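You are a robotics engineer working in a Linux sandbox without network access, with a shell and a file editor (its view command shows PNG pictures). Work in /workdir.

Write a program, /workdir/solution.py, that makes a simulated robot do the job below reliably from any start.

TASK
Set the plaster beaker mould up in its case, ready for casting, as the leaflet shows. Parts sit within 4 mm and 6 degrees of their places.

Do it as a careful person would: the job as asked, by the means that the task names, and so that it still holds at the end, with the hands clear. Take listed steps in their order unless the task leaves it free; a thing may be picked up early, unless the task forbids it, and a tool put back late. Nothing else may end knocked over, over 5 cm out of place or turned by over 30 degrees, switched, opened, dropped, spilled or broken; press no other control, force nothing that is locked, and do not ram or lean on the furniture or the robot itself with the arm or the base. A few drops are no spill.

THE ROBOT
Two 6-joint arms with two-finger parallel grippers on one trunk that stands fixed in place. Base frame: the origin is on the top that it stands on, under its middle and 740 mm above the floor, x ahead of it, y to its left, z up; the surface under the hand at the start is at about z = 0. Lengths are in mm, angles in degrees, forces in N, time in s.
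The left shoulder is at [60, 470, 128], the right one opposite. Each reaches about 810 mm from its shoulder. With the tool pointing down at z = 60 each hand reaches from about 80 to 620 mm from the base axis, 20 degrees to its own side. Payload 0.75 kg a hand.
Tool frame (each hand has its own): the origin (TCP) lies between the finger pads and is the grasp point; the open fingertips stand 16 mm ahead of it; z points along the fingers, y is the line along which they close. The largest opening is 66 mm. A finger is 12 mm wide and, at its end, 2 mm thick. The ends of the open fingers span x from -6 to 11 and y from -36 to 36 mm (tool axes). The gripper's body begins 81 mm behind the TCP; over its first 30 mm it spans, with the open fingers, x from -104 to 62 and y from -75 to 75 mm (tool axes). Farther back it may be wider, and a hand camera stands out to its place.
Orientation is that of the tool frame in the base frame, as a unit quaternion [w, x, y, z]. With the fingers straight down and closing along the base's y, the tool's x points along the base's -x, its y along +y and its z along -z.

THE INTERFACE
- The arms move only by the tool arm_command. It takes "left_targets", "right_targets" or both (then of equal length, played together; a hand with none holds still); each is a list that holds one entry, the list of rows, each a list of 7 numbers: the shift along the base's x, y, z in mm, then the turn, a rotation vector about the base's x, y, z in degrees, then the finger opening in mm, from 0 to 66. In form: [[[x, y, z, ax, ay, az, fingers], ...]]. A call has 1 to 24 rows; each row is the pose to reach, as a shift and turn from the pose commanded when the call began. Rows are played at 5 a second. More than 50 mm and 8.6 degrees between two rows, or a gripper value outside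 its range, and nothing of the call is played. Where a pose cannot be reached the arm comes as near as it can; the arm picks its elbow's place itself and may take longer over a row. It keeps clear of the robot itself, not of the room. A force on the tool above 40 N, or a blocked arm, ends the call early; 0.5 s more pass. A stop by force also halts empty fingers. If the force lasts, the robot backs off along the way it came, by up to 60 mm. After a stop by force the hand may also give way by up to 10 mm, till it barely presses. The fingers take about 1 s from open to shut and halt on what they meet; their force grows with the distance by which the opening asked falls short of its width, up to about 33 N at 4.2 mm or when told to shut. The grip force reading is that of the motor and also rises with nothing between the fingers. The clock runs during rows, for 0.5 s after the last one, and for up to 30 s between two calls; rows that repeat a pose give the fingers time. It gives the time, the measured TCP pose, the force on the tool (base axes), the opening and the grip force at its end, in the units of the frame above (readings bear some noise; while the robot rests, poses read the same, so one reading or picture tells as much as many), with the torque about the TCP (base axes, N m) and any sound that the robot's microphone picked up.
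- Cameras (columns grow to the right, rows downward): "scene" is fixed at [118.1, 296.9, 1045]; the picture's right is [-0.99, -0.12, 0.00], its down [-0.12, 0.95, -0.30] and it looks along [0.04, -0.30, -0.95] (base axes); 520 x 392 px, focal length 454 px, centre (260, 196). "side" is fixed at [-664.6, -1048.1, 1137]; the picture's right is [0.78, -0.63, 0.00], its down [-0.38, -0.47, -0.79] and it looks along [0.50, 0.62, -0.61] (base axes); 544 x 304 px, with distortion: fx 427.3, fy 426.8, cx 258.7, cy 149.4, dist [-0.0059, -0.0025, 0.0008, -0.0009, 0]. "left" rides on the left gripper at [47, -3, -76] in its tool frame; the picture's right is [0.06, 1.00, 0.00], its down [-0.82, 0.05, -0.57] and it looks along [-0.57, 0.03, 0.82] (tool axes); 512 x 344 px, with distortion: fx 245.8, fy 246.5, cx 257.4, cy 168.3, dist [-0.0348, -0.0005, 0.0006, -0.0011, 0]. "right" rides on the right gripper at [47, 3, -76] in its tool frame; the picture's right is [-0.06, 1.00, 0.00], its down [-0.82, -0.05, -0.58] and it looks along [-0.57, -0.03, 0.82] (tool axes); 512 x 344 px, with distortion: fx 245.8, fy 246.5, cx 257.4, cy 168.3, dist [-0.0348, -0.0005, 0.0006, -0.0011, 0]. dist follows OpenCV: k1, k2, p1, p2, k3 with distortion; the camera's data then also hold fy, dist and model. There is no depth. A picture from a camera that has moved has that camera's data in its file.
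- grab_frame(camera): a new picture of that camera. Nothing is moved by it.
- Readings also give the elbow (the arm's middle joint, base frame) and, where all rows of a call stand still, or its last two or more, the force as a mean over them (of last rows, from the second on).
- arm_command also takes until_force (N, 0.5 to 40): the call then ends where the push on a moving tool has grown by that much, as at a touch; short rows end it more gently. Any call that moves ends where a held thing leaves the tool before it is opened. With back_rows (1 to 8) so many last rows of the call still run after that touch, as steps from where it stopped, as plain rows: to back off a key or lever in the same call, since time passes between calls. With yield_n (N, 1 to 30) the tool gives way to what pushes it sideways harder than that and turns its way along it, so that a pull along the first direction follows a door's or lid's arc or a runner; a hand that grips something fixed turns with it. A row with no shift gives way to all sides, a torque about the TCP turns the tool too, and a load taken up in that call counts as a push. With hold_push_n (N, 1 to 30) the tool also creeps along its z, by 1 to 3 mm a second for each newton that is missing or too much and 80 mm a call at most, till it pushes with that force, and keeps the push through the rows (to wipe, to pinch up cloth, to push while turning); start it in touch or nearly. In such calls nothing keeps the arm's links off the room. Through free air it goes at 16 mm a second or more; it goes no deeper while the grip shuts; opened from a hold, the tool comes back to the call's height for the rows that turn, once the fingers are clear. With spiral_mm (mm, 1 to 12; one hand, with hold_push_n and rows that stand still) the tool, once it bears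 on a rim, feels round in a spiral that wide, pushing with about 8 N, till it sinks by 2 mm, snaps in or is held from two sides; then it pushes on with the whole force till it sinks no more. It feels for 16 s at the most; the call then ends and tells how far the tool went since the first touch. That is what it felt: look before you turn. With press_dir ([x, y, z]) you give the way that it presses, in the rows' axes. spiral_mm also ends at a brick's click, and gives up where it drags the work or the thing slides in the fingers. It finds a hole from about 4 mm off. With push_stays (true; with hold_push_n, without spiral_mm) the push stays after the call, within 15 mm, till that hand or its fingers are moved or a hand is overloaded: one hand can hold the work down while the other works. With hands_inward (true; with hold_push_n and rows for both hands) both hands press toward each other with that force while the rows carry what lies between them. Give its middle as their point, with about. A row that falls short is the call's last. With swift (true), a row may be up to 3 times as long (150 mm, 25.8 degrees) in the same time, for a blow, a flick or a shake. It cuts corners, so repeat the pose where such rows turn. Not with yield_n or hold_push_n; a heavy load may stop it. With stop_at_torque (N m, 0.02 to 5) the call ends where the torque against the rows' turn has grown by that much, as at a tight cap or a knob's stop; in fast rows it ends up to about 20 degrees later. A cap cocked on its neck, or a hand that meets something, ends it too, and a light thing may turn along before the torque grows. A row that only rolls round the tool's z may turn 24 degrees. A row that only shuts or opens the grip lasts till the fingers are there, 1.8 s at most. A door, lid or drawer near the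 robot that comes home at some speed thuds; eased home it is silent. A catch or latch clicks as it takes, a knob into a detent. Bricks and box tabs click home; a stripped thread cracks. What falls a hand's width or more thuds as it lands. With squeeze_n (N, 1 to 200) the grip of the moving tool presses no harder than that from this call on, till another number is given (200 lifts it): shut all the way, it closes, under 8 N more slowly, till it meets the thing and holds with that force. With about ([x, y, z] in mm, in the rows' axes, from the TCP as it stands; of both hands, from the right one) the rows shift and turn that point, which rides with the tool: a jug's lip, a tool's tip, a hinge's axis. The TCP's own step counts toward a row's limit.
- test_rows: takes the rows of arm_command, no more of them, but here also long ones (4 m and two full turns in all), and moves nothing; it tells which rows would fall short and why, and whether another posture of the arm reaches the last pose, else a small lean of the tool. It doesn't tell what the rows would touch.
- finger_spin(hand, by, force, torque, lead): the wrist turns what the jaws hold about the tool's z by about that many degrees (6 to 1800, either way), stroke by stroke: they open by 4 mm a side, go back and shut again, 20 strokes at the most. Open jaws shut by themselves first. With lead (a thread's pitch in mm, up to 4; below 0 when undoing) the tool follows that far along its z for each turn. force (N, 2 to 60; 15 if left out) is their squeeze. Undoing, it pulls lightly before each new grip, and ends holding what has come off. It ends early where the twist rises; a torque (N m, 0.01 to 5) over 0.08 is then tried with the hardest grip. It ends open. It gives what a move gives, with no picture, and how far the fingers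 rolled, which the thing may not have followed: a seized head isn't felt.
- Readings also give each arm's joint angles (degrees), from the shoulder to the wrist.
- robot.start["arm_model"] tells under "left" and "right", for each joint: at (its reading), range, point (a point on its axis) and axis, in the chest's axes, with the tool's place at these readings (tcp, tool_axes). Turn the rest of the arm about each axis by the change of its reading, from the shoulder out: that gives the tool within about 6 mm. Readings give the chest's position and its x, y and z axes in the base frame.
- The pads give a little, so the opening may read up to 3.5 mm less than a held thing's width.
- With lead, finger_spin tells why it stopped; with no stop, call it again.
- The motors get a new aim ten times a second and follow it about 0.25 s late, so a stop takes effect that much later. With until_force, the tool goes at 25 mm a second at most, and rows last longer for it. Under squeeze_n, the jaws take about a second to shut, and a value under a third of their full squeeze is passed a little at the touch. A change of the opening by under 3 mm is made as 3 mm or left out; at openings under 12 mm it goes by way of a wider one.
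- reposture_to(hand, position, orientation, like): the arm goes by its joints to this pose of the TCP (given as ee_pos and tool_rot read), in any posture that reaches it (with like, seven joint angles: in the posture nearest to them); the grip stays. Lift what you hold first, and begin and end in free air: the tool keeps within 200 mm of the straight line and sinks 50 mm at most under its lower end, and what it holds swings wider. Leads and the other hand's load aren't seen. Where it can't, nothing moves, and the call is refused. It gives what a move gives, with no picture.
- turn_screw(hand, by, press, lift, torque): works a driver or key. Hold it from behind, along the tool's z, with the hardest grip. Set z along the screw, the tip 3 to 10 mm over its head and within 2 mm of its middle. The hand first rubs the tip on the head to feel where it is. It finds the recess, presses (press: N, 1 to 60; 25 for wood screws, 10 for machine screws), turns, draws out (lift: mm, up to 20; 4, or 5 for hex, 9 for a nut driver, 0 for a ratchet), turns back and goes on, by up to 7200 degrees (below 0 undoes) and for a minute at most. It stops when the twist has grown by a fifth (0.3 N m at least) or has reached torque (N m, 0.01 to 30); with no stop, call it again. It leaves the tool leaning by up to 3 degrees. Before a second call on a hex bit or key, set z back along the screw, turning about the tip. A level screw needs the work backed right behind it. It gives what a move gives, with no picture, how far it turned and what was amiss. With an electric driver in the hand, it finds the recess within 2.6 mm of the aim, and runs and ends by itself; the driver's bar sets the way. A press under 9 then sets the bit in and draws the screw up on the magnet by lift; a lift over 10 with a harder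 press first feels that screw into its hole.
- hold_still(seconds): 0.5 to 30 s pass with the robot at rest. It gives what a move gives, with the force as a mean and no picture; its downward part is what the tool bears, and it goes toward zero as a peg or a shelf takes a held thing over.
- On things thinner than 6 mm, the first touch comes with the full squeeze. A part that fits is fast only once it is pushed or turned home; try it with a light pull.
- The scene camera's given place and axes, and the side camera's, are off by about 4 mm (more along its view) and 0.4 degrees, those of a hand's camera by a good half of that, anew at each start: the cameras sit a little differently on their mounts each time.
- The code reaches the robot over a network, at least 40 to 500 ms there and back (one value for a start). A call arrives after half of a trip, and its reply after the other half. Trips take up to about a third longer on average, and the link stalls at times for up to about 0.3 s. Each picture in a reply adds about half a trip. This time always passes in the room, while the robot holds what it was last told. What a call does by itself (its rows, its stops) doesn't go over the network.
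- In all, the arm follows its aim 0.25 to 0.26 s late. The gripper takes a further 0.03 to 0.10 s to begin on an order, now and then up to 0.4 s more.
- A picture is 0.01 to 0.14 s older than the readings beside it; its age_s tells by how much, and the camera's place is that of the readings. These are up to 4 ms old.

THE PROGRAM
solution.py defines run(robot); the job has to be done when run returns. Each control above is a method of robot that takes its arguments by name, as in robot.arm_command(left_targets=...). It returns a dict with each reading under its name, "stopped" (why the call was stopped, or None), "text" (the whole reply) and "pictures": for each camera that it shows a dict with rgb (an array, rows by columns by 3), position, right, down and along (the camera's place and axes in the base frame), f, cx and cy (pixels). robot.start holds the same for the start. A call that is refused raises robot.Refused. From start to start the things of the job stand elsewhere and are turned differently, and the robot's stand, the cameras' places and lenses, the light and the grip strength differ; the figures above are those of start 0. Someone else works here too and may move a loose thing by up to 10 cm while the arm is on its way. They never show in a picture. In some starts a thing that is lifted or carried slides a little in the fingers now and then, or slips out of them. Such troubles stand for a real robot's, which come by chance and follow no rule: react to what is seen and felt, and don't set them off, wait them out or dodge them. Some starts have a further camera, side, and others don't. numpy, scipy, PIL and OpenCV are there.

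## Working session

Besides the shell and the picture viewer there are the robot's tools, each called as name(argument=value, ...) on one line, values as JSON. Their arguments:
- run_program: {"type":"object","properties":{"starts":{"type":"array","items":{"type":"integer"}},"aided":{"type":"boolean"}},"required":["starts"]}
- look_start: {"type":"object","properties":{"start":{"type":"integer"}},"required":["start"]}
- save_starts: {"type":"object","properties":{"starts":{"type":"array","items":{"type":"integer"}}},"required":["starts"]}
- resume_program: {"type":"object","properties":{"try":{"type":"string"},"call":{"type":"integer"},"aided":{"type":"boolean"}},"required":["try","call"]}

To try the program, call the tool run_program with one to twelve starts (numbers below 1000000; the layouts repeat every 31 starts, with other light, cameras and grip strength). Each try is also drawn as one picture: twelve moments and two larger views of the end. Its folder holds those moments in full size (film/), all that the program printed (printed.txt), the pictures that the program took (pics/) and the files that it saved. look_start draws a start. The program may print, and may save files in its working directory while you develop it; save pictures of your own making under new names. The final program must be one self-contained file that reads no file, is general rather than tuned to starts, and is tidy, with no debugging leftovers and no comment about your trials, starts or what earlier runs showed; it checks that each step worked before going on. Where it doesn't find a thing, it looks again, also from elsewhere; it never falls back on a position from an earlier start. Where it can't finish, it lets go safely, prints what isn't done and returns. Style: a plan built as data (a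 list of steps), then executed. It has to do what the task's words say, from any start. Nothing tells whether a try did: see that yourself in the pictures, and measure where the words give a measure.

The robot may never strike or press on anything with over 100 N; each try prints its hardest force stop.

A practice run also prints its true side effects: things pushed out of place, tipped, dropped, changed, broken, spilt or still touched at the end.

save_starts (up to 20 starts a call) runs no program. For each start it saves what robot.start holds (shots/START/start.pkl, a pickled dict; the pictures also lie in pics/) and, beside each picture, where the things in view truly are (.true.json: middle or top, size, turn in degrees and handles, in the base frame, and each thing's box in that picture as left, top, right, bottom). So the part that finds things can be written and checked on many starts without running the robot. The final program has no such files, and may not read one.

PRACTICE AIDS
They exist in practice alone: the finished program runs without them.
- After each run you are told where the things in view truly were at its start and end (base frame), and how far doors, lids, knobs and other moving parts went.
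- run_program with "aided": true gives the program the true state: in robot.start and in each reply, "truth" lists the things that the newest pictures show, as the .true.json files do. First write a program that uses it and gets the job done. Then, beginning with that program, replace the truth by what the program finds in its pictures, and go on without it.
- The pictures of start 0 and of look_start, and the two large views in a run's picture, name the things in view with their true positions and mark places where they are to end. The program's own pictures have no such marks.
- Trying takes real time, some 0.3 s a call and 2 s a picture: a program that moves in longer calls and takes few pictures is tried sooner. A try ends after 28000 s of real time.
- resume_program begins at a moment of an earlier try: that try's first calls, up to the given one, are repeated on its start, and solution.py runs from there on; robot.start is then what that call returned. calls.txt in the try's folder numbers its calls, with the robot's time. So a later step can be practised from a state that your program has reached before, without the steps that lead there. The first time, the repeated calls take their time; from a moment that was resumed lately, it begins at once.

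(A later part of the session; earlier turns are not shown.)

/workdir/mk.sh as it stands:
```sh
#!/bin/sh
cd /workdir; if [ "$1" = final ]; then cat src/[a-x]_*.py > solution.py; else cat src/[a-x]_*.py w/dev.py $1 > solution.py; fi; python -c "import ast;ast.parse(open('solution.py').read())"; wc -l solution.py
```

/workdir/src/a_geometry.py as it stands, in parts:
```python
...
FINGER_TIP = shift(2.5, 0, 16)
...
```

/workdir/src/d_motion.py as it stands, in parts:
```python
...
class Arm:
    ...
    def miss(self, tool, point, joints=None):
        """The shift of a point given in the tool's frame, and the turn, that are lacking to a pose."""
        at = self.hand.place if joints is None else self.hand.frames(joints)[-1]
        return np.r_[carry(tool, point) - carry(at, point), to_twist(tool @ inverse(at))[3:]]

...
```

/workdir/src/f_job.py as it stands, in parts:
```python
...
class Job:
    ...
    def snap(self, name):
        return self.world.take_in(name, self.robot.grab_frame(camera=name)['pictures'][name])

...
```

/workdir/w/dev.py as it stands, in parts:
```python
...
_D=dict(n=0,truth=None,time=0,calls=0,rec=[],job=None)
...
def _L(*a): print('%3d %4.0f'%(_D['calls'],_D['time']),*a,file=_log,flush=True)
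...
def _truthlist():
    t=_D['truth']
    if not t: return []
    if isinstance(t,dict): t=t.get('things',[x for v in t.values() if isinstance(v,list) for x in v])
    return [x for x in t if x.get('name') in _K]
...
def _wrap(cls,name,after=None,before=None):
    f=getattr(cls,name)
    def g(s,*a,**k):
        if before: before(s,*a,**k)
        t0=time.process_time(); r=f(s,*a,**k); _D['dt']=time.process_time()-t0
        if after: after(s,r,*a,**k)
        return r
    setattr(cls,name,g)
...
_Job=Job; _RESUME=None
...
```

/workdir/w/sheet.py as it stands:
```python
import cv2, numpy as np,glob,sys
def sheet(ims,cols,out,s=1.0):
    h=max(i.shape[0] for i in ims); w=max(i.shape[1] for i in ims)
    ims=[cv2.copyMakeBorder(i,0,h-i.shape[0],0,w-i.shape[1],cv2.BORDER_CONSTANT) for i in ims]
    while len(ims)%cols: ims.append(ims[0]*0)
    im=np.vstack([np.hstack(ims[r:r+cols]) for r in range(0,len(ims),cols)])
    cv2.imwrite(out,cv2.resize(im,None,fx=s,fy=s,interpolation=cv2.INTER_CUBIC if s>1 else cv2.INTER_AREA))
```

```bash
cd /workdir && cat > w/e23.py <<'E'
_RESUME='/workdir/runs/040_start75/snap461.pkl'; _KEEP=True
def _pushed(J,r,p,s):
    _L('NOTE pushed', [(t['centre'],t['tilt'],t['yaw']) for t in (J.snap('scene'),_truthlist())[1] if t['name']==p.kind.name and t['tilt']>3])
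_wrap(_Job,'push',_pushed)
_wrap(Arm,'rub',lambda A,r,tools:_L('NOTE rub miss',A.miss(tools[-1],FINGER_TIP[:3,3]),[x[2]['text'][:600] for x in _D['rec'][-3:-1]]))
E
./mk.sh w/e23.py; tail -20 runs/040_start75/log.txt | cut -c1-250
```

```text
2387 solution.py
463 1382   pic155 scene 0.1s ca1:131/98/100
463 1382 NOTE shove 2s [172.4 -80.4  14.1] -96 None
463 1382 SETBACK no hand can get at the side piece
463 1382 STEP the left side piece into the case
464 1382   pic156 scene 0.1s ca1:129/98/100
464 1382 NOTE shove 2s [172.4 -80.4  14.1] -96 None
464 1382 SETBACK no hand can get at the side piece
464 1382 STEP the left side piece into the case
465 1382   pic157 scene 0.1s ca1:127/98/100
465 1382 NOTE shove 2s [172.4 -80.4  14.1] -96 None
465 1382 SETBACK no hand can get at the side piece
465 1382 STEP the left side piece into the case
466 1382   pic158 scene 0.1s ca1:125/98/100
466 1382 NOTE shove 2s [172.4 -80.4  14.1] -96 None
466 1382 SETBACK no hand can get at the side piece
466 1382 STEP the left side piece into the case
467 1382   pic159 scene 0.1s ca1:124/98/100
467 1382 NOTE shove 2s [172.4 -80.4  14.1] -96 None
467 1382 SETBACK no hand can get at the side piece
467 1382 END
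```

resume_program(try="040_start75", call=461, aided=true)

```text
start 75: the program ran to its end; ended at 1386 s after 4 calls; force stops 0; side effects: none; picture: runs/041_start75/film.png
truly, at the start (base frame, mm): foot piece middle [479.0, -27.0, 13.0], turned -52.0 degrees; side piece middle [229.0, 157.0, 46.0], turned 75.0 degrees; side piece middle [133.0, -61.0, 46.0], turned -132.0 degrees; side piece middle [465.0, -143.0, 46.0], turned 139.0 degrees; side piece middle [504.0, 80.0, 46.0], turned -86.0 degrees; collar half middle [44.0, -203.0, 12.0], turned -46.0 degrees; collar half middle [224.0, -478.0, 12.0], turned 166.0 degrees; mould band middle [326.0, -353.0, 16.0], turned 169.0 degrees; filling cup middle [465.0, -388.0, 25.0], turned -171.0 degrees; mould case middle [304.0, -136.0, 31.0], turned -93.0 degrees
truly, at the end (base frame, mm): foot piece middle [304.0, -135.0, 33.0], turned -143.0 degrees; side piece middle [339.0, -137.0, 74.0], turned 88.0 degrees; side piece middle [165.0, -78.0, 15.0], turned -96.0 degrees; side piece middle [268.0, -133.0, 74.0], turned -93.0 degrees; side piece middle [301.0, -171.0, 74.0], turned -3.0 degrees; collar half middle [44.0, -203.0, 12.0], turned -46.0 degrees; collar half middle [224.0, -478.0, 12.0], turned 166.0 degrees; mould band middle [326.0, -353.0, 16.0], turned 169.0 degrees; filling cup middle [465.0, -388.0, 25.0], turned -171.0 degrees
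CRASH ~~~~~^^^^^^^^^^^^^^^^^^
  File "solution.py", line 2321, in g
    t0=time.process_time(); r=f(s,*a,**k); _D['dt']=time.process_time()-t0
                              ~^^^^^^^^^^
  File "solution.py", line 1885, in transfer
    part = parts[0]
           ~~~~~^^^
IndexError: list index out of range
```

```bash
cd /workdir && cat >> w/dev.py <<'E'

_att=_Job.attempt
_Job.attempt=lambda J,st:None if st in J.seated else _att(J,st)
E
./mk.sh w/e23.py
```

```text
2390 solution.py
```

resume_program(try="040_start75", call=461, aided=true)

```text
start 75: the program ran to its end; ended at 2170 s after 256 calls; force stops 0; side effects: none; picture: runs/042_start75/film.png
truly, at the start (base frame, mm): foot piece middle [479.0, -27.0, 13.0], turned -52.0 degrees; side piece middle [229.0, 157.0, 46.0], turned 75.0 degrees; side piece middle [133.0, -61.0, 46.0], turned -132.0 degrees; side piece middle [465.0, -143.0, 46.0], turned 139.0 degrees; side piece middle [504.0, 80.0, 46.0], turned -86.0 degrees; collar half middle [44.0, -203.0, 12.0], turned -46.0 degrees; collar half middle [224.0, -478.0, 12.0], turned 166.0 degrees; mould band middle [326.0, -353.0, 16.0], turned 169.0 degrees; filling cup middle [465.0, -388.0, 25.0], turned -171.0 degrees; mould case middle [304.0, -136.0, 31.0], turned -93.0 degrees
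truly, at the end (base frame, mm): foot piece middle [304.0, -136.0, 33.0], turned -143.0 degrees; side piece middle [340.0, -138.0, 74.0], turned 87.0 degrees; side piece middle [307.0, -100.0, 74.0], turned 178.0 degrees; side piece middle [269.0, -134.0, 74.0], turned -93.0 degrees; side piece middle [302.0, -171.0, 74.0], turned -3.0 degrees; collar half middle [281.0, -134.0, 125.0], turned -93.0 degrees; collar half middle [328.0, -136.0, 125.0], turned 87.0 degrees; mould band middle [305.0, -135.0, 110.0], turned -92.0 degrees; filling cup middle [305.0, -134.0, 148.0], turned 95.0 degrees
```

```bash
cd /workdir && grep "NOTE\|SETBACK\|CRASH\|END\|STEP\|REPLY\|transfer" runs/042_start75/log.txt | cut -c1-900
```

```text
  3 1386 STEP the left side piece into the case
  4 1386 NOTE shove 5s [172.4 -80.4  14.1] -96 ('left', True, array([179.4, -10.8,  14.1]), '-96')
  9 1410 NOTE rub miss [ 0.3  1.9 13.8  1.5  0.2 -0.1] ['time: 1403.6\nleft_ee_pos: [157.7, -86.7, 48.9]\nleft_tool_rot: [0.03, -0.005, 0.999, -0.016]\nleft_force: [2.7, -14.4, 7.9]\nleft_ft_torque: [0.45, 0.07, 0.0]\nleft_width: 12.5\nleft_finger_force: 1.4\nleft_joint angles: [81.1, 47.0, 0.0, 50.8, -3.1, 79.9, 82.1]\nleft_elbow: [100.1, 212.9, 288.9]\nright_ee_pos: [248.5, -500.7, 301.1]\nright_tool_rot: [0.002, 0.003, 1.0, 0.001]\nright_force: [1.9, -0.2, 0.2]\nright_ft_torque: [-0.06, -0.03, 0.01]\nright_width: 34.2\nright_finger_force: 0.2\nright_joint angles: [-9.4, -29.8, 0.0, 103.8, 0.1, 105.9, -9.2]\nright_elbow: [-36.0, -454.0, 417.9]\nleft joints allow a', 'time: 1409.2\nleft_ee_pos: [165.3, -19.2, 34.0]\nleft_tool_rot: [0.032, 0.002, 0.999, -0.027]\nleft_force: [-0.5, 2.6, 12.0]\nleft_ft_torque: [0.11, 0.17, -0.05]\nleft_width: 11.4\nleft_finger_force: 0.1\nleft_joint angles
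 13 1422 NOTE pushed [([165.0, -67.0, 15.0], 94, -101.0)]
 23 1460 NOTE closely 28s side 4 [172 -69] True ['262 [172 -69  14] 93 -101 0', '161 [166 -68  14] 93 78 0'] TRUE [([165.0, -67.0, 15.0], 94, -101.0), ([268.0, -133.0, 74.0], 0, -93.0)]
 26 1496 NOTE shove 6s [171.6 -69.2  14.1] -101 ('left', True, array([185.2,  -0.5,  14.1]), '-101')
 31 1521 NOTE rub miss [ 3.1 11.5 -1.8  3.8  0.6  0.0] ['time: 1514.6\nleft_ee_pos: [156.0, -74.8, 48.8]\nleft_tool_rot: [0.03, -0.003, 0.999, -0.012]\nleft_force: [0.1, -3.0, 4.7]\nleft_ft_torque: [0.32, 0.05, 0.0]\nleft_width: 12.5\nleft_finger_force: 1.4\nleft_joint angles: [81.2, 44.1, 0.0, 56.3, -3.2, 77.8, 82.1]\nleft_elbow: [98.9, 221.0, 302.0]\nright_ee_pos: [250.8, -500.1, 300.9]\nright_tool_rot: [0.001, 0.0, 1.0, -0.001]\nright_force: [1.9, 0.6, 0.3]\nright_ft_torque: [-0.06, -0.13, -0.04]\nright_width: 66.1\nright_finger_force: 0.0\nright_joint angles: [-8.8, -29.5, 0.0, 103.6, -0.1, 105.8, -8.9]\nright_elbow: [-35.0, -454.8, 418.1]\nleft joints allow a t', 'time: 1520.0\nleft_ee_pos: [168.1, -17.2, 49.7]\nleft_tool_rot: [0.034, 0.003, 0.998, -0.046]\nleft_force: [-1.3, -4.6, 14.7]\nleft_ft_torque: [0.0, 0.15, 0.07]\nleft_width: 11.4\nleft_finger_force: 0.0\nleft_joint angles:
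 35 1532 NOTE pushed [([176.0, -12.0, 15.0], 94, -105.0)]
 45 1569 NOTE closely 27s side 4 [184 -15] True ['260 [183 -14  14] 93 -105 0', '124 [178 -15  21] 86 76 1'] TRUE [([176.0, -12.0, 15.0], 94, -105.0)]
 48 1604 NOTE scoop left 93 45 32 180 [183.0 -14.3  14.1]
 84 1710  transfer 0.0s right side piece 7 at [ 110.0    0.3   45.4] tilt 0 to case
115 1788 STEP the near collar half onto the keys
122 1810  transfer 0.0s right collar half 10 at [  51.1 -205.0   12.0] tilt 0 to case
148 1869 STEP the far collar half onto the keys
154 1891  transfer 0.0s right collar half 9 at [ 230.6 -480.9   12.0] tilt 8 to case
182 1955 STEP the band onto the shoulders
188 1976  transfer 0.1s right band 2 at [ 332.8 -355.6   15.7] tilt 0 to case
220 2067 STEP the filling cup into the collar
226 2089  transfer 0.4s right filling cup 3 at [ 472.6 -390.7   25.0] tilt 0 to case
256 2170 END
```

```bash
cd /workdir && cat > w/e23.py <<'E'
_RESUME='/workdir/runs/040_start74/snap501.pkl'
def _pushed(J,r,p,s):
    _L('NOTE pushed', [(t['centre'],t['tilt'],t['yaw']) for t in (J.snap('scene'),_truthlist())[1] if t['name']==p.kind.name and t['tilt']>3])
_wrap(_Job,'push',_pushed)
_wrap(Arm,'rub',lambda A,r,tools:_L('NOTE rub miss',A.miss(tools[-1],FINGER_TIP[:3,3])))
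E
./mk.sh w/e23.py; grep "NOTE\|SETBACK" runs/040_start74/log.txt | tail -16 | cut -c1-250;  grep "NOTE\|SETBACK" runs/040_start77/log.txt | tail -12 | cut -c1-250
```

```text
2390 solution.py
501 1337 SETBACK no hand can get at the side piece
502 1337 NOTE shove 0s [ 595.7  181.6   14.0] -133 None
502 1337 NOTE shove 0s [573.4  -6.5  27.3] 81 None
502 1337 SETBACK no hand can get at the side piece
503 1337 NOTE shove 0s [ 595.7  181.6   14.0] -133 None
503 1337 NOTE shove 0s [573.3  -6.4  27.4] 81 None
503 1337 SETBACK no hand can get at the side piece
504 1337 NOTE shove 0s [ 595.7  181.6   14.0] -133 None
504 1337 NOTE shove 0s [573.3  -6.4  27.5] 81 None
504 1337 SETBACK no hand can get at the side piece
505 1337 NOTE shove 0s [ 595.7  181.6   14.0] -133 None
505 1337 NOTE shove 0s [573.2  -6.4  27.5] 81 None
505 1337 SETBACK no hand can get at the side piece
506 1337 NOTE shove 0s [ 595.7  181.5   14.0] -133 None
506 1337 NOTE shove 0s [573.2  -6.4  27.6] 81 None
506 1337 SETBACK no hand can get at the side piece
415 1221 NOTE scoop left 93 45 0 0 [  73.5  113.3   14.1]
429 1268 SETBACK the left arm has no clear way
430 1273 SETBACK the left arm has no clear way
431 1276 SETBACK the left arm has no clear way
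431 1276 SETBACK the left arm has no clear way
431 1276 SETBACK the left arm has no clear way
431 1276 SETBACK the left arm has no clear way
431 1276 SETBACK the left arm has no clear way
431 1276 SETBACK the left arm has no clear way
431 1276 SETBACK the left arm has no clear way
431 1276 SETBACK the left arm has no clear way
431 1276 SETBACK the left arm has no clear way
```

resume_program(try="040_start74", call=501, aided=true)

```text
start 74: the program ran to its end; ended at 3163 s after 578 calls; force stops 0; side effects: none; picture: runs/043_start74/film.png
truly, at the start (base frame, mm): foot piece middle [194.0, 183.0, 13.0], turned -30.0 degrees; side piece middle [370.0, 185.0, 46.0], turned -176.0 degrees; side piece middle [375.0, 87.0, 46.0], turned 90.0 degrees; side piece middle [500.0, 8.0, 46.0], turned 85.0 degrees; side piece middle [524.0, 200.0, 46.0], turned -125.0 degrees; collar half middle [151.0, -178.0, 12.0], turned 140.0 degrees; collar half middle [27.0, -208.0, 12.0], turned 154.0 degrees; mould band middle [382.0, -334.0, 16.0], turned -70.0 degrees; filling cup middle [488.0, -162.0, 25.0], turned 155.0 degrees; mould case middle [333.0, -66.0, 31.0], turned -96.0 degrees; leaflet middle [673.0, -59.0, 133.0], turned -96.0 degrees
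truly, at the end (base frame, mm): foot piece middle [332.0, -66.0, 33.0], turned -71.0 degrees; side piece middle [329.0, -101.0, 74.0], turned -6.0 degrees; side piece middle [297.0, -63.0, 74.0], turned -96.0 degrees; side piece middle [338.0, -31.0, 74.0], turned 174.0 degrees; side piece middle [368.0, -70.0, 74.0], turned 83.0 degrees; collar half middle [356.0, -69.0, 125.0], turned 84.0 degrees; collar half middle [309.0, -64.0, 125.0], turned -96.0 degrees; mould band middle [333.0, -66.0, 110.0], turned -96.0 degrees; filling cup middle [333.0, -66.0, 148.0], turned 90.0 degrees
```

```bash
cd /workdir && grep "NOTE\|SETBACK\|CRASH\|END\|STEP\|REPLY\|transfer" runs/043_start74/log.txt | cut -c1-300
```

```text
  3 1340 STEP the far side piece into the case
  4 1340 NOTE shove 2s [ 595.7  181.6   14.0] -133 ('left', True, array([ 548.9,  334.6,   14.0]), '-133')
 10 1362 NOTE rub miss [-6.6 12.9 -3.0  2.2  3.2  0.1]
 14 1372 NOTE pushed [([559.0, -5.0, 26.0], 78, 82.0), ([540.0, 316.0, 15.0], 94, -134.0)]
 24 1403 NOTE closely 21s side 4 [ 556  314] True ['266 [ 557  315   14] 93 -134 0', '132 [ 558  315   23] 90 46 1'] TRUE [([540.0, 316.0, 15.0], 94, -134.0)]
 26 1429 NOTE shove 0s [ 556.1  314.2   14.1] -134 ('left', True, array([ 544.9,  352.6,   14.1]), '-134')
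 31 1444 NOTE rub miss [-5.0 12.1 -1.2  1.2  2.8  0.7]
 34 1452 NOTE pushed [([559.0, -5.0, 26.0], 78, 82.0), ([532.0, 343.0, 15.0], 94, -134.0)]
 44 1484 NOTE closely 20s side 4 [ 564  357] True ['266 [ 548  342   14] 93 -134 0', '156 [ 543  347   14] 93 46 0'] TRUE [([532.0, 343.0, 15.0], 94, -134.0)]
 46 1509 NOTE scoop left 93 55 40 0 [ 548.0  341.0   14.1]
 58 1550 SETBACK the side piece is not in the fingers
 58 1550 STEP the far side piece into the case
 73 1598 NOTE closely 21s side 4 [ 535  354] True ['260 [ 535  355   14] 93 -139 0', '125 [ 535  353   29] 92 41 1'] TRUE [([518.0, 356.0, 15.0], 94, -139.0)]
 75 1624 NOTE scoop left 93 45 32 0 [ 534.7  353.8   14.1]
113 1736  transfer 0.0s right side piece 6 at [109.7  -0.2  45.4] tilt 0 to case
175 1862 STEP the left side piece into the case
181 1879 NOTE shove 2s [574.1  -6.1  25.3] 82 ('left', True, array([ 514.4,  142.4,   25.3]), '82')
187 1904 NOTE rub miss [-9.5 10.3  2.3  3.1  3.2 -0.7]
191 1916 NOTE pushed [([498.0, 123.0, 17.0], 90, 111.0)]
204 1956 NOTE closely 25s side 4 [ 513  122] True ['226 [ 514  122   17] 90 110 0', '175 [ 507  120   17] 90 -70 0'] TRUE [([498.0, 123.0, 17.0], 90, 111.0)]
207 1991 NOTE scoop left 90 55 24 0 [ 513.5  122.2   16.8]
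219 2032 SETBACK the side piece is not in the fingers
219 2032 STEP the left side piece into the case
235 2087 NOTE closely 24s side 4 [ 504  119] True ['234 [ 505  119   17] 90 112 0', '176 [ 498  117   17] 90 -69 0'] TRUE [([489.0, 120.0, 17.0], 90, 112.0)]
238 2122 NOTE scoop left 90 45 32 0 [ 504.2  119.0   16.8]
250 2164 SETBACK the side piece is not in the fingers
250 2164 STEP the left side piece into the case
266 2220 NOTE closely 27s side 4 [ 496  117] True ['234 [ 496  117   17] 90 113 0', '172 [ 489  115   17] 90 -68 0'] TRUE [([480.0, 117.0, 17.0], 90, 113.0)]
269 2258 NOTE scoop left 90 55 24 0 [ 495.7  116.6   16.8]
281 2299 SETBACK the side piece is not in the fingers
281 2299 STEP the left side piece into the case
296 2355 NOTE closely 27s side 4 [ 485  113] True ['240 [ 485  114   17] 90 115 0', '170 [ 479  111   17] 90 -65 0'] TRUE [([469.0, 114.0, 17.0], 90, 115.0)]
299 2394 NOTE scoop left 90 45 24 0 [ 484.8  113.5   16.8]
311 2436 SETBACK the side piece is not in the fingers
311 2436 STEP the left side piece into the case
326 2488 NOTE closely 27s side 4 [ 476  110] True ['239 [ 476  110   17] 90 115 0', '172 [ 470  107   17] 90 -64 0'] TRUE [([460.0, 110.0, 17.0], 90, 116.0)]
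329 2526 NOTE scoop left 90 38 24 0 [ 475.7  109.6   16.8]
365 2629  transfer 0.0s right side piece 7 at [110.0  -0.4  45.4] tilt 0 to case
398 2708 STEP the near collar half onto the keys
405 2732  transfer 0.1s right collar half 9 at [  40.5 -206.4   12.0] tilt 0 to case
432 2795 STEP the far collar half onto the keys
438 2812  transfer 0.0s right collar half 10 at [ 165.3 -176.6   12.0] tilt 0 to case
465 2871 STEP the band onto the shoulders
471 2892  transfer 0.1s right band 2 at [ 395.0 -334.4   15.7] tilt 0 to case
484 2918 REPLY arm_command stopped in row 8 (right hand): the held thing left the tool; the commanded pose is now the measured one []
485 2918 SETBACK stopped in row 8 (right hand): the held thing left the tool; the commanded pose is now the measured one
485 2918 STEP the band onto the shoulders
500 2961 NOTE closely 24s band 4 [ 403 -348] True ['236 [ 403 -347   16] 0 106 0', '111 [ 402 -350   34] 16 -73 1'] TRUE [([390.0, -348.0, 16.0], 0, -74.0)]
503 2996  transfer 0.1s right band 2 at [ 403.0 -347.9   15.7] tilt 0 to case
539 3068 STEP the filling cup into the collar
545 3088  transfer 0.4s right filling cup 3 at [ 502.5 -162.4   25.0] tilt 0 to case
578 3163 END
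```

```bash
cd /workdir && sed -i "s#040_start74/snap501#040_start77/snap414#" w/e23.py && ./mk.sh w/e23.py
```

```text
2390 solution.py
```

resume_program(try="040_start77", call=414, aided=true)

```text
start 77: the program ran to its end; ended at 2223 s after 361 calls; force stops 0; side effects: none; picture: runs/044_start77/film.png
truly, at the start (base frame, mm): foot piece middle [129.0, 124.0, 13.0], turned -42.0 degrees; side piece middle [280.0, 178.0, 46.0], turned 36.0 degrees; side piece middle [380.0, 329.0, 46.0], turned -158.0 degrees; side piece middle [359.0, 84.0, 46.0], turned -7.0 degrees; side piece middle [481.0, 228.0, 46.0], turned 75.0 degrees; collar half middle [223.0, -208.0, 12.0], turned -101.0 degrees; collar half middle [299.0, -392.0, 12.0], turned -160.0 degrees; mould band middle [453.0, -402.0, 16.0], turned 64.0 degrees; filling cup middle [473.0, -117.0, 25.0], turned -12.0 degrees; mould case middle [316.0, -42.0, 31.0], turned -93.0 degrees; leaflet middle [648.0, -44.0, 133.0], turned -97.0 degrees
truly, at the end (base frame, mm): foot piece middle [315.0, -42.0, 33.0], turned -15.0 degrees; side piece middle [317.0, -6.0, 74.0], turned 177.0 degrees; side piece middle [280.0, -40.0, 74.0], turned -93.0 degrees; side piece middle [351.0, -44.0, 74.0], turned 87.0 degrees; side piece middle [313.0, -77.0, 74.0], turned -3.0 degrees; collar half middle [339.0, -43.0, 125.0], turned 87.0 degrees; collar half middle [291.0, -40.0, 125.0], turned -93.0 degrees; mould band middle [315.0, -41.0, 110.0], turned 87.0 degrees; filling cup middle [315.0, -41.0, 148.0], turned -105.0 degrees
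```

```bash
cd /workdir && for r in runs/04[0-4]*; do grep -A1 "NOTE scoop" <(grep "NOTE scoop\|SETBACK\|transfer" $r/log.txt) | grep -v '^--' | paste - - | cut -c1-170 | sed "s#^#$(basename $r) #"; done; grep "NOTE\|SETBACK\|CRASH\|END" runs/044_start77/log.txt | cut -c1-200
```

```text
040_start73 258  769 NOTE scoop left 93 45 8 180 [ 188.6  290.3   14.1]	295  868  transfer 0.0s left side piece 7 at [ 110.0    0.3   45.4] tilt 0 to case
040_start73 326  973 NOTE scoop left 91 38 -8 0 [ 65.5  55.6  21.3]	367 1101  transfer 0.0s left side piece 7 at [110.1  -0.7  45.4] tilt 8 to case
040_start73 408 1201 NOTE scoop left 93 45 16 180 [ 231.5  422.9   14.1]	444 1297  transfer 0.0s left side piece 8 at [110.7  -0.6  45.4] tilt 8 to case
040_start75 240  712 NOTE scoop left 93 45 0 0 [ 168.0  171.4   14.0]	277  824  transfer 0.1s right side piece 8 at [289.2  -0.4  45.4] tilt 0 to case
040_start75 311  948 NOTE scoop left 90 38 0 180 [ 325.5   84.5   16.8]	346 1047  transfer 0.1s right side piece 8 at [ 290.2    0.2   45.4] tilt 0 to case
040_start75 377 1162 NOTE scoop left 90 55 0 180 [ 330.1   94.7   16.8]	412 1258  transfer 0.1s right side piece 8 at [290.3  -0.7  45.4] tilt 8 to case
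040_start76 228  570 NOTE scoop left 93 45 0 0 [ 276.6  241.9   14.0]	268  692  transfer 0.0s left side piece 7 at [110.2  -0.3  45.4] tilt 0 to case
040_start77 264  724 NOTE scoop left 93 55 8 0 [ 246.0  239.9   14.1]	312  889  transfer 0.0s right side piece 7 at [ 108.9    0.4   45.4] tilt 0 to case
040_start77 345 1002 NOTE scoop left 93 55 16 0 [ 336.7  151.7   14.1]	380 1096  transfer 0.1s right side piece 6 at [ 110.5   58.9   45.4] tilt 0 to case
040_start77 415 1221 NOTE scoop left 93 45 0 0 [  73.5  113.3   14.1]	429 1268 SETBACK the left arm has no clear way
042_start75  48 1604 NOTE scoop left 93 45 32 180 [183.0 -14.3  14.1]	 84 1710  transfer 0.0s right side piece 7 at [ 110.0    0.3   45.4] tilt 0 to case
043_start74  46 1509 NOTE scoop left 93 55 40 0 [ 548.0  341.0   14.1]	 58 1550 SETBACK the side piece is not in the fingers
043_start74  75 1624 NOTE scoop left 93 45 32 0 [ 534.7  353.8   14.1]	113 1736  transfer 0.0s right side piece 6 at [109.7  -0.2  45.4] tilt 0 to case
043_start74 207 1991 NOTE scoop left 90 55 24 0 [ 513.5  122.2   16.8]	219 2032 SETBACK the side piece is not in the fingers
043_start74 238 2122 NOTE scoop left 90 45 32 0 [ 504.2  119.0   16.8]	250 2164 SETBACK the side piece is not in the fingers
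043_start74 269 2258 NOTE scoop left 90 55 24 0 [ 495.7  116.6   16.8]	281 2299 SETBACK the side piece is not in the fingers
043_start74 299 2394 NOTE scoop left 90 45 24 0 [ 484.8  113.5   16.8]	311 2436 SETBACK the side piece is not in the fingers
043_start74 329 2526 NOTE scoop left 90 38 24 0 [ 475.7  109.6   16.8]	365 2629  transfer 0.0s right side piece 7 at [110.0  -0.4  45.4] tilt 0 to case
044_start77   4 1224 NOTE scoop left 93 45 0 0 [  73.5  113.4   14.1]	 46 1359  transfer 0.1s right side piece 6 at [ 110.0   60.2   45.4] tilt 0 to case
044_start77 112 1569 NOTE scoop right 90 45 8 180 [125.7 -56.4  16.8]	153 1692  transfer 0.0s left side piece 7 at [ 109.4    0.5   45.4] tilt 0 to case
  4 1224 NOTE scoop left 93 45 0 0 [  73.5  113.4   14.1]
 90 1475 NOTE shove 1s [155.9 -49.3  16.8] 40 ('left', True, array([116.6, -56.5,  16.8]), '40')
 95 1493 NOTE rub miss [-8.8  1.7 -2.3  1.4  0.7 -0.2]
 99 1505 NOTE pushed [([120.0, -62.0, 17.0], 90, 39.0)]
110 1538 NOTE closely 24s side 4 [ 86 -70] True ['233 [126 -56  17] 90 40 0', '171 [121 -50  17] 90 -142 0'] TRUE [([120.0, -62.0, 17.0], 90, 39.0)]
112 1569 NOTE scoop right 90 45 8 180 [125.7 -56.4  16.8]
266 1968 SETBACK the band is not where it was
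279 2007 NOTE closely 19s band 4 [ 509 -408] True ['239 [ 509 -408   16] 0 65 0', '107 [ 510 -411   29] 15 -117 1'] TRUE [([501.0, -417.0, 16.0], 0, 64.0)]
361 2223 END
```

```bash
cd /workdir && cat src/a_geometry.py
```

```text
"""Sets the plaster beaker mould up in its case, as its leaflet shows.

The parts are found by fitting their shapes to the cameras' pictures. One Kalman
filter keeps their poses together with the errors of both arms and all cameras,
so that a part can be brought to its place more finely than the arms read.
Lengths are in mm and angles in degrees; a pose is a 4 x 4 matrix, and a twist
is a shift followed by a rotation vector.
"""
import itertools
from dataclasses import astuple, dataclass, replace
from functools import cached_property
from operator import itemgetter

import cv2
import numpy as np
from scipy.spatial import ConvexHull
from scipy.spatial.transform import Rotation

RADIAN = np.pi / 180
first = itemgetter(0)


class Setback(Exception):
    """Something is not as expected; the step is to be taken up afresh."""


# ---------------------------------------------------------------- poses

def shift(x=0.0, y=0.0, z=0.0):
    pose = np.eye(4)
    pose[:3, 3] = x, y, z
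    return pose


def turn(axis, angle):
    pose = np.eye(4)
    i, j = {'x': (1, 2), 'y': (2, 0), 'z': (0, 1)}[axis]
    pose[i, i] = pose[j, j] = np.cos(angle * RADIAN)
    pose[j, i] = np.sin(angle * RADIAN)
    pose[i, j] = -pose[j, i]
    return pose


def standing(x, y, yaw, z=0.0):
    return shift(x, y, z) @ turn('z', yaw)


def pose_from(rotation, position):
    pose = shift(*position)
    pose[:3, :3] = rotation
    return pose


def from_twist(twist):
    return pose_from(cv2.Rodrigues(np.asarray(twist[3:], float) * RADIAN)[0], twist[:3])


def to_twist(pose):
    return np.r_[pose[:3, 3], Rotation.from_matrix(pose[:3, :3]).as_rotvec(degrees=True)]


def inverse(pose):
    return pose_from(pose[:3, :3].T, -pose[:3, :3].T @ pose[:3, 3])


def carry(pose, points):
    return np.asarray(points) @ pose[:3, :3].T + pose[:3, 3]


def adjoint(pose):
    """Matrix that rewrites a small twist from this pose's frame into its parent's."""
    matrix = np.zeros((6, 6))
    x, y, z = pose[:3, 3] * RADIAN
    matrix[:3, :3] = matrix[3:, 3:] = pose[:3, :3]
    matrix[:3, 3:] = np.array([[0, -z, y], [z, 0, -x], [-y, x, 0]]) @ pose[:3, :3]
    return matrix


def yaw_of(pose):
    return np.arctan2(pose[1, 0], pose[0, 0]) / RADIAN


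def lean_of(pose):
    return np.arccos(np.clip(pose[2, 2], -1, 1)) / RADIAN


def unit(vectors):
    return vectors / np.maximum(np.linalg.norm(vectors, axis=-1, keepdims=True), 1e-9)


def ramp(value, low, high):
    return np.clip((value - low) / (high - low), 0, 1)


# ---------------------------------------------------------------- shapes

class Shape:
    """A solid of quads, lofted through rings of points that run anticlockwise.

    A loft that ends on its first ring is a tube; any other gets two lids.
    """

    def __init__(self, *lofts):
        corners, quads = [], []
        for loft in lofts:
            tube = np.array_equal(loft[0], loft[-1])
            rings = np.array(loft[:-1] if tube else loft, float)
            count, size = rings.shape[:2]
            index = sum(map(len, corners)) + np.arange(count * size).reshape(count, size)
            corners.append(rings.reshape(-1, 3))
            for i in range(len(loft) - 1):
                low, high = index[i], index[(i + 1) % count]
                quads += zip(low, np.roll(low, -1), np.roll(high, -1), high)
            if not tube:
                for lid in (index[-1], index[0, ::-1]):
                    quads += [(lid[k], lid[k + 1], lid[-2 - k], lid[-1 - k]) for k in range(size // 2 - 1)]
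        self.corners, self.quads = np.vstack(corners), np.array(quads)
        self.triangles = np.vstack([self.quads[:, [0, 1, 2]], self.quads[:, [0, 2, 3]]])
        a, b, c, d = self.corners[self.quads.T]
        self.normals = unit(np.cross(c - a, d - b))
        face = {(quad[k - 1], quad[k]): f for f, quad in enumerate(quads) for k in range(4)}
        edges = np.array([(i, j, f, face[j, i]) for (i, j), f in face.items() if i < j])
        flatness = (self.normals[edges[:, 2]] * self.normals[edges[:, 3]]).sum(1)
        self.edges = edges[flatness < 0.9999]
        self.sharp = flatness[flatness < 0.9999] < 0.8
        self.low, self.high = self.corners.min(0), self.corners.max(0)
        self.middle = (self.low + self.high) / 2

    @cached_property
    def hull(self):
        """The planes of its convex hull."""
        planes = ConvexHull(self.corners).equations
        return planes[np.unique(np.round(planes[:, :3] * 5), axis=0, return_index=True)[1]]

    @cached_property
    def skin(self):
        """Points about a centimetre apart all over it."""
        points = [self.corners]
        for a, b, c, d in self.corners[self.quads]:
            along, across = (2 + int(np.linalg.norm(end - a) / 13) for end in (b, d))
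            points.append(np.linspace(np.linspace(a, b, along), np.linspace(d, c, along), across).reshape(-1, 3))
        points = np.vstack(points)
        return points[np.unique(np.round(points / 7), axis=0, return_index=True)[1]]


class Obstacles:
    """Solids, each given as a shape and a pose, for judging clearances."""

    def __init__(self, solids):
        planes = [shape.hull @ inverse(pose) for shape, pose in solids]
        self.planes = np.vstack(planes).astype(np.float32)
        self.starts = np.cumsum([0] + [len(some) for some in planes[:-1]])

    def gap(self, solids):
        """About the least distance from other solids to these; below 0 where they overlap."""
        points = np.vstack([carry(pose, shape.skin) for shape, pose in solids]).astype(np.float32)
        heights = self.planes[:, :3] @ points.T + self.planes[:, 3:]
        return np.maximum.reduceat(heights, self.starts).min()


def ring(outline, z):
    return np.c_[outline, np.full(len(outline), z)]


def arc(radius, start, end, count):
    angles = np.linspace(start, end, count) * RADIAN
    return radius * np.c_[np.cos(angles), np.sin(angles)]


def circle(radius, count=32):
    return arc(radius, 0, 360, count + 1)[:-1]


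def oblong(x0, x1, y0, y1):
    return np.array([[x1, y0], [x1, y1], [x0, y1], [x0, y0]], float)


def square(half):
    return oblong(-half, half, -half, half)


def rounded_square(half, radius):
    centres = oblong(-1, 1, -1, 1)[[1, 2, 3, 0]] * (half - radius)
    return np.vstack([centre + arc(radius, 90 * k, 90 * k + 90, 6) for k, centre in enumerate(centres)])


def block(x0, x1, y0, y1, z0, z1):
    return [ring(oblong(x0, x1, y0, y1), z) for z in (z0, z1)]


def turned(profile, centre=(0, 0), count=32):
    return [ring(circle(radius, count) + centre, z) for radius, z in profile]


def side_section(outer, cavity):
    return np.vstack([np.linspace((-outer, -outer), (outer, -outer), 9), arc(cavity, -45, -135, 9)])


def collar_section():
    notch = np.vstack([(47.5, 0), arc(20.5, 0, -180, 17), (-47.5, 0)])
    return np.vstack([np.c_[notch[::-1, 0], np.full(len(notch), -47.5)], notch])


def case_loft():
    def wall(inset, z):
        return ring(rounded_square(87.7 - inset, 4 - inset), z)

    def pocket(z):
        return ring(rounded_square(POCKET, 0.02), z)

    recess = arc(17.4, 7.5, 352.5, 24)
    quarter = arc(2.9, 0, 90, 5)
    return ([wall(2.9 - x, 2.9 - y) for x, y in quarter[::-2]]
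            + [wall(2.9 - x, RIM - 2.9 + y) for x, y in quarter]
            + [pocket(RIM), pocket(FLOOR), ring(recess, FLOOR), ring(recess, FLOOR - 9)])


@dataclass(frozen=True, eq=False)
class Kind:
    """A kind of thing. The origin of a mould part lies on the mould's axis, at its bottom."""
    name: str
    shape: Shape
    paint: str            # its colour class in a picture
    top: np.ndarray       # outline of its top face
    base: np.ndarray      # outline of a section low down
    period: int           # the turn after which it looks the same; 0 if it is round

    @cached_property
    def like_turns(self):
        return [turn('z', yaw) for yaw in range(0, 360, self.period or 30)]


RIM, FLOOR, POCKET = 62.0, 28.0, 53.0
SHOULDER_HEIGHT, SIDE_HEIGHT, COLLAR_HEIGHT, PEG_HEIGHT, SPIGOT_HEIGHT = 65.3, 84.7, 24.0, 8.0, 13.2

CASE = Kind('case', Shape(case_loft()), 'plaster', ring(square(86), RIM), ring(square(86), 2), 90)
CASE_WALL = Shape(block(-88, 88, POCKET, 88, 0, RIM))
FOOT = Kind('foot piece',
            Shape(turned([(15, 0), (15, 8), (25.2, 8), (25.2, 21), (19.2, 21), (19.2, 26)])),
            'plaster', ring(circle(25), 21), ring(circle(25), 8), 0)
SIDE = Kind('side piece',
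            Shape([ring(side_section(*size), z) for *size, z in
                   [(51.7, 25.6, 0), (51.7, 31.15, 65.3), (47.5, 31.151, 65.3), (47.5, 32.8, 84.7)]],
                  *[turned([(5.15, 84.69), (2.7, 90.8)], (x, -39.9), 12) for x in (-24, 24)]),
            'plaster', ring(side_section(47.5, 32.8), 84.7), ring(side_section(51.7, 25.6), 2), 360)
COLLAR = Kind('collar half', Shape([ring(collar_section(), z) for z in (0, 24)]),
              'plaster', ring(collar_section(), 24), ring(collar_section(), 2), 360)
BAND_OUTLINE = np.array([(54, -54), (54, -6.5), (83.5, -6.5), (83.5, 6.5), (54, 6.5), (54, 54)])
BAND_OUTLINE = np.vstack([BAND_OUTLINE, -BAND_OUTLINE])
BAND = Kind('band',
            Shape([ring(square(half), z) for half, z in
                   [(53.6, 0.3), (53.6, 31.7), (48.8, 31.7), (48.8, 0.3), (53.6, 0.3)]],
                  block(53.6, 83.7, -6.7, 6.7, 9.7, 31.6), block(-83.7, -53.6, -6.7, 6.7, 9.7, 31.6)),
            'blue', ring(BAND_OUTLINE, 32), ring(BAND_OUTLINE, 12), 180)
CUP = Kind('filling cup',
           Shape(turned([(18.5, 0), (18.8, 13.2), (25.1, 13.2), (28.7, 50), (25.2, 50),
                         (23.1, 21.6), (16.4, 15.7), (16.4, 0), (18.5, 0)])),
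           'red', ring(circle(28.7), 50), ring(circle(25), 14), 0)
LEAFLET_FACE = np.array([(213, -97, 0), (213, 79, 251), (-213, 79, 251), (-213, -97, 0)], float)
LEAFLET = Kind('leaflet', Shape([LEAFLET_FACE + (0, 3, 0), LEAFLET_FACE]),
               'plaster', LEAFLET_FACE, LEAFLET_FACE, 360)


def bottom_of(kind, pose):
    return carry(pose, kind.shape.corners)[:, 2].min()


def top_of(kind, pose):
    return carry(pose, kind.shape.corners)[:, 2].max()


class Rest:
    """A way in which a kind of thing rests on level ground: upright, or tipped by an angle about one of its axes."""

    def __init__(self, kind, axis='x', tipped=0.0):
        corners = carry(turn(axis, tipped), kind.shape.corners)
        low, high = corners.min(0), corners.max(0)
        self.kind, self.tipped, self.period = kind, tipped, 360 if tipped % 180 else kind.period
        self.pose = shift(*-(low + high)[:2] / 2, -low[2]) @ turn(axis, tipped)
        corners = carry(self.pose, kind.shape.corners)
        outline = kind.shape.corners[ConvexHull(corners[:, :2] * (1 + 1e-4 * corners[:, 2:])).vertices]
        self.top, self.base = (carry(self.pose, outline if tipped else own) for own in (kind.top, kind.base))


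# Upright first, and then the ways in which a thing may lie after a fall, those that are soonest mended first.
RESTS = {kind: [Rest(kind)] + [Rest(kind, *way) for way in ways] for kind, ways in {
    LEAFLET: [], CASE: [], BAND: [], SIDE: [('x', 90), ('x', -93.45)],
    CUP: [('x', 84.4), ('x', 180)], FOOT: [('x', 90), ('x', 180)],
    COLLAR: [('y', 90), ('y', -90), ('x', 90), ('x', -90), ('x', 180)]}.items()}

# The ways in which it may lean on something else.
LEANS = {kind: [Rest(kind, axis, sign * angle) for axis in axes for sign in signs for angle in (18, 36, 54, 72)]
         for kind, axes, signs in [(SIDE, 'x', (1, -1)), (COLLAR, 'xy', (1, -1)), (BAND, 'xy', [1]),
                                   (CUP, 'x', [1]), (FOOT, 'x', [1])]}


def settled(kind, pose):
    """Whether a thing would stay so on level ground, with nothing to lean on."""
    return any((pose @ like)[2, :3] @ rest.pose[2, :3] > 0.993 for rest in RESTS[kind] for like in kind.like_turns)


# Parts that look much the same upside down, and the sockets by which a collar half's underside is known.
TWO_FACED = FOOT, COLLAR
SOCKETS = replace(COLLAR, shape=Shape(*[turned([(6.4, -0.1), (6.4, 0)], centre, 12)
                                        for centre in ((-39.9, -24), (-24, -39.9), (24, -39.9), (39.9, -24))]))

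# The robot, as far as it hides or may touch things. A finger is given from its inner tip face.
FINGER_SECTIONS = [(-79, -22, 22, 5, 31), (-58, -29, 30, 4.5, 31), (-43, -28, 31, 4, 29), (-31, -21, 21.5, 3.5, 24),
                   (-19, -16, 17, 2.5, 18), (0, -9.5, 13, 0.8, 10), (18.8, -3, 9, -0.6, 2.2)]
FINGERS = {side: Shape([ring(oblong(x0, x1, *sorted((side * y0, side * y1))), z)
                        for z, x0, x1, y0, y1 in FINGER_SECTIONS]) for side in (-1, 1)}
FINGER_TIP = shift(2.5, 0, 16)
PINCH = Shape(block(-3, 8, -1, 1, 6, 16)), np.eye(4)
FINGER_EDGE = np.array([(15.5, 16.82, -19.2), (7.7, 1.09, 18.4), (7.45, 0.08, 16.1), (-1.6, 0, 16), (-16, 3.96, -24.2)])
GRIPPER_BLOCKS = [(-27, 24, -78, 78, -107, -78), (24, 63, -14, 14, -102, -74), (-112, -30, -24, 24, -146, -97),
                  (-38, 34, -32, 32, -235, -105)]
GRIPPER = [Shape(block(*size)) for size in GRIPPER_BLOCKS]
FOREARM = Shape(block(-30, 30, -36, 36, -30, 300))
UPPER_ARM = [Shape(block(-22, 22, -30, 30, 0, 330)), Shape(block(0, 85, -48, 48, 250, 335))]
ARM_BASE = [Shape(block(*size)) for size in [(-100, 100, -45, 45, -128, -106), (-45, 45, -100, 100, -128, -106),
                                             (-78, 78, -78, 78, -128, -106), (-190, 60, -58, 58, -128, -50),
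                                             (-48, 48, -55, 55, -50, 40)]]
MAST = [(Shape(block(-48, 48, -48, 48, 0, 60)), np.eye(4)),
        (Shape(block(-32, 32, -32, 32, 0, 500)), shift(0, 0, 60) @ turn('y', -21))]
TABLE = Shape(block(-1000, 1500, -1500, 1500, -500, 0)), np.eye(4)
DOWN = turn('y', 180)
```

```bash
cd /workdir && cat w/lib.py w/ed.py; nproc; ls w/*.py | tr '\n' ' '
```

```text
import os,sys,glob,pickle,json,time
os.environ['OMP_NUM_THREADS']=os.environ['OPENBLAS_NUM_THREADS']='1'
for _f in sorted(glob.glob(os.environ.get('SRC','/workdir/src')+'/[a-x]_*.py')): exec(compile(open(_f).read(),_f,'exec'))
cv2.setNumThreads(1); np.set_printoptions(precision=1,suppress=True,linewidth=220)
def loadpic(f):
    d=json.load(open(f[:-4]+'.json')); d['rgb']=cv2.imread(f)[:,:,::-1]; return d
def loadsnap(f):
    S=pickle.load(open(f,'rb'))
    class R: start=S['start']
    J=Job(R); W=J.world
    W.covariance=S['cov']; W.mounts=S['mounts']
    for k,h in W.hands.items(): h.errors=S['err'][k]; h.joints=PARKED[k].copy()
    for k,c in W.cameras.items(): c.pose=S['cams'][k]
    for t,(inc,p,*rest) in zip(W.things,S['things']): t.parent,t.pose=(W.case if inc else None),p; t.last_seen=None if p is not None else (200,0)
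    J.seated={PLAN[k]:W.things[v] for k,v in S['seated'].items()}
    return J
def overlay(W,view,name,s=2):
    cam=W.cameras[name]; im=cv2.resize(np.ascontiguousarray(np.clip(view.rgb[:,:,::-1],0,255)).astype(np.uint8),None,fx=s,fy=s,interpolation=cv2.INTER_CUBIC)
    none=np.zeros(len(W.covariance))
    for th,e in W._sight(view,cam,W.known,none).items():
        px,_=e.project(W.before(cam,th,none)[0])
        for p,o in zip(px,e.outer): cv2.circle(im,tuple(int(round(v*16)) for v in (p+.5)*s-.5),14,(0,0,255) if o else (255,0,255),-1,cv2.LINE_AA,4)
    return im
exec(open('/workdir/w/sheet.py').read())
def sub(f,a,b,n=1):
    s=open(f).read(); assert s.count(a)>=1,(f,a); assert n!=1 or s.count(a)==1,(f,a,s.count(a)); open(f,'w').write(s.replace(a,b))
def between(f,a,b,new):
    s=open(f).read(); i=s.index(a); j=s.index(b,i) if b else len(s); open(f,'w').write(s[:i]+new+s[j:])
A,B,C,D,P,J=['/workdir/src/'+x for x in('a_geometry.py','b_vision.py','c_world.py','d_motion.py','e_planning.py','f_job.py')]; V='/workdir/w/dev.py'
2
w/ba.py w/base.py w/cs.py w/ctl.py w/dev.py w/e1.py w/e10.py w/e11.py w/e12.py w/e13.py w/e14.py w/e15.py w/e2.py w/e20.py w/e21.py w/e22.py w/e23.py w/e3.py w/e4.py w/e5.py w/e6.py w/e7.py w/e8.py w/e9.py w/ed.py w/final_034.py w/final_036.py w/final_038.py w/lib.py w/ov.py w/ovs.py w/pv.py w/rp.py w/sheet.py w/slips.py w/sm.py w/t1.py w/t10.py w/t11.py w/t12.py w/t13.py w/t14.py w/t15.py w/t16.py w/t17.py w/t18.py w/t19.py w/t2.py w/t20.py w/t21.py w/t22.py w/t23.py w/t24.py w/t25.py w/t26.py w/t3.py w/t30.py w/t31.py w/t32.py w/t33.py w/t34.py w/t35.py w/t36.py w/t37.py w/t38.py w/t39.py w/t4.py w/t40.py w/t41.py w/t42.py w/t43.py w/t44.py w/t45.py w/t46.py w/t47.py w/t5.py w/t50.py w/t51.py w/t6.py w/t60.py w/t61.py w/t62.py w/t63.py w/t64.py w/t65.py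 w/t7.py w/t8.py w/t9.py w/tab.py w/unused.py w/vis.py w/x1.py w/x2.py w/x3.py w/x4.py w/x5.py w/x6.py w/x7.py w/xc.py 
```

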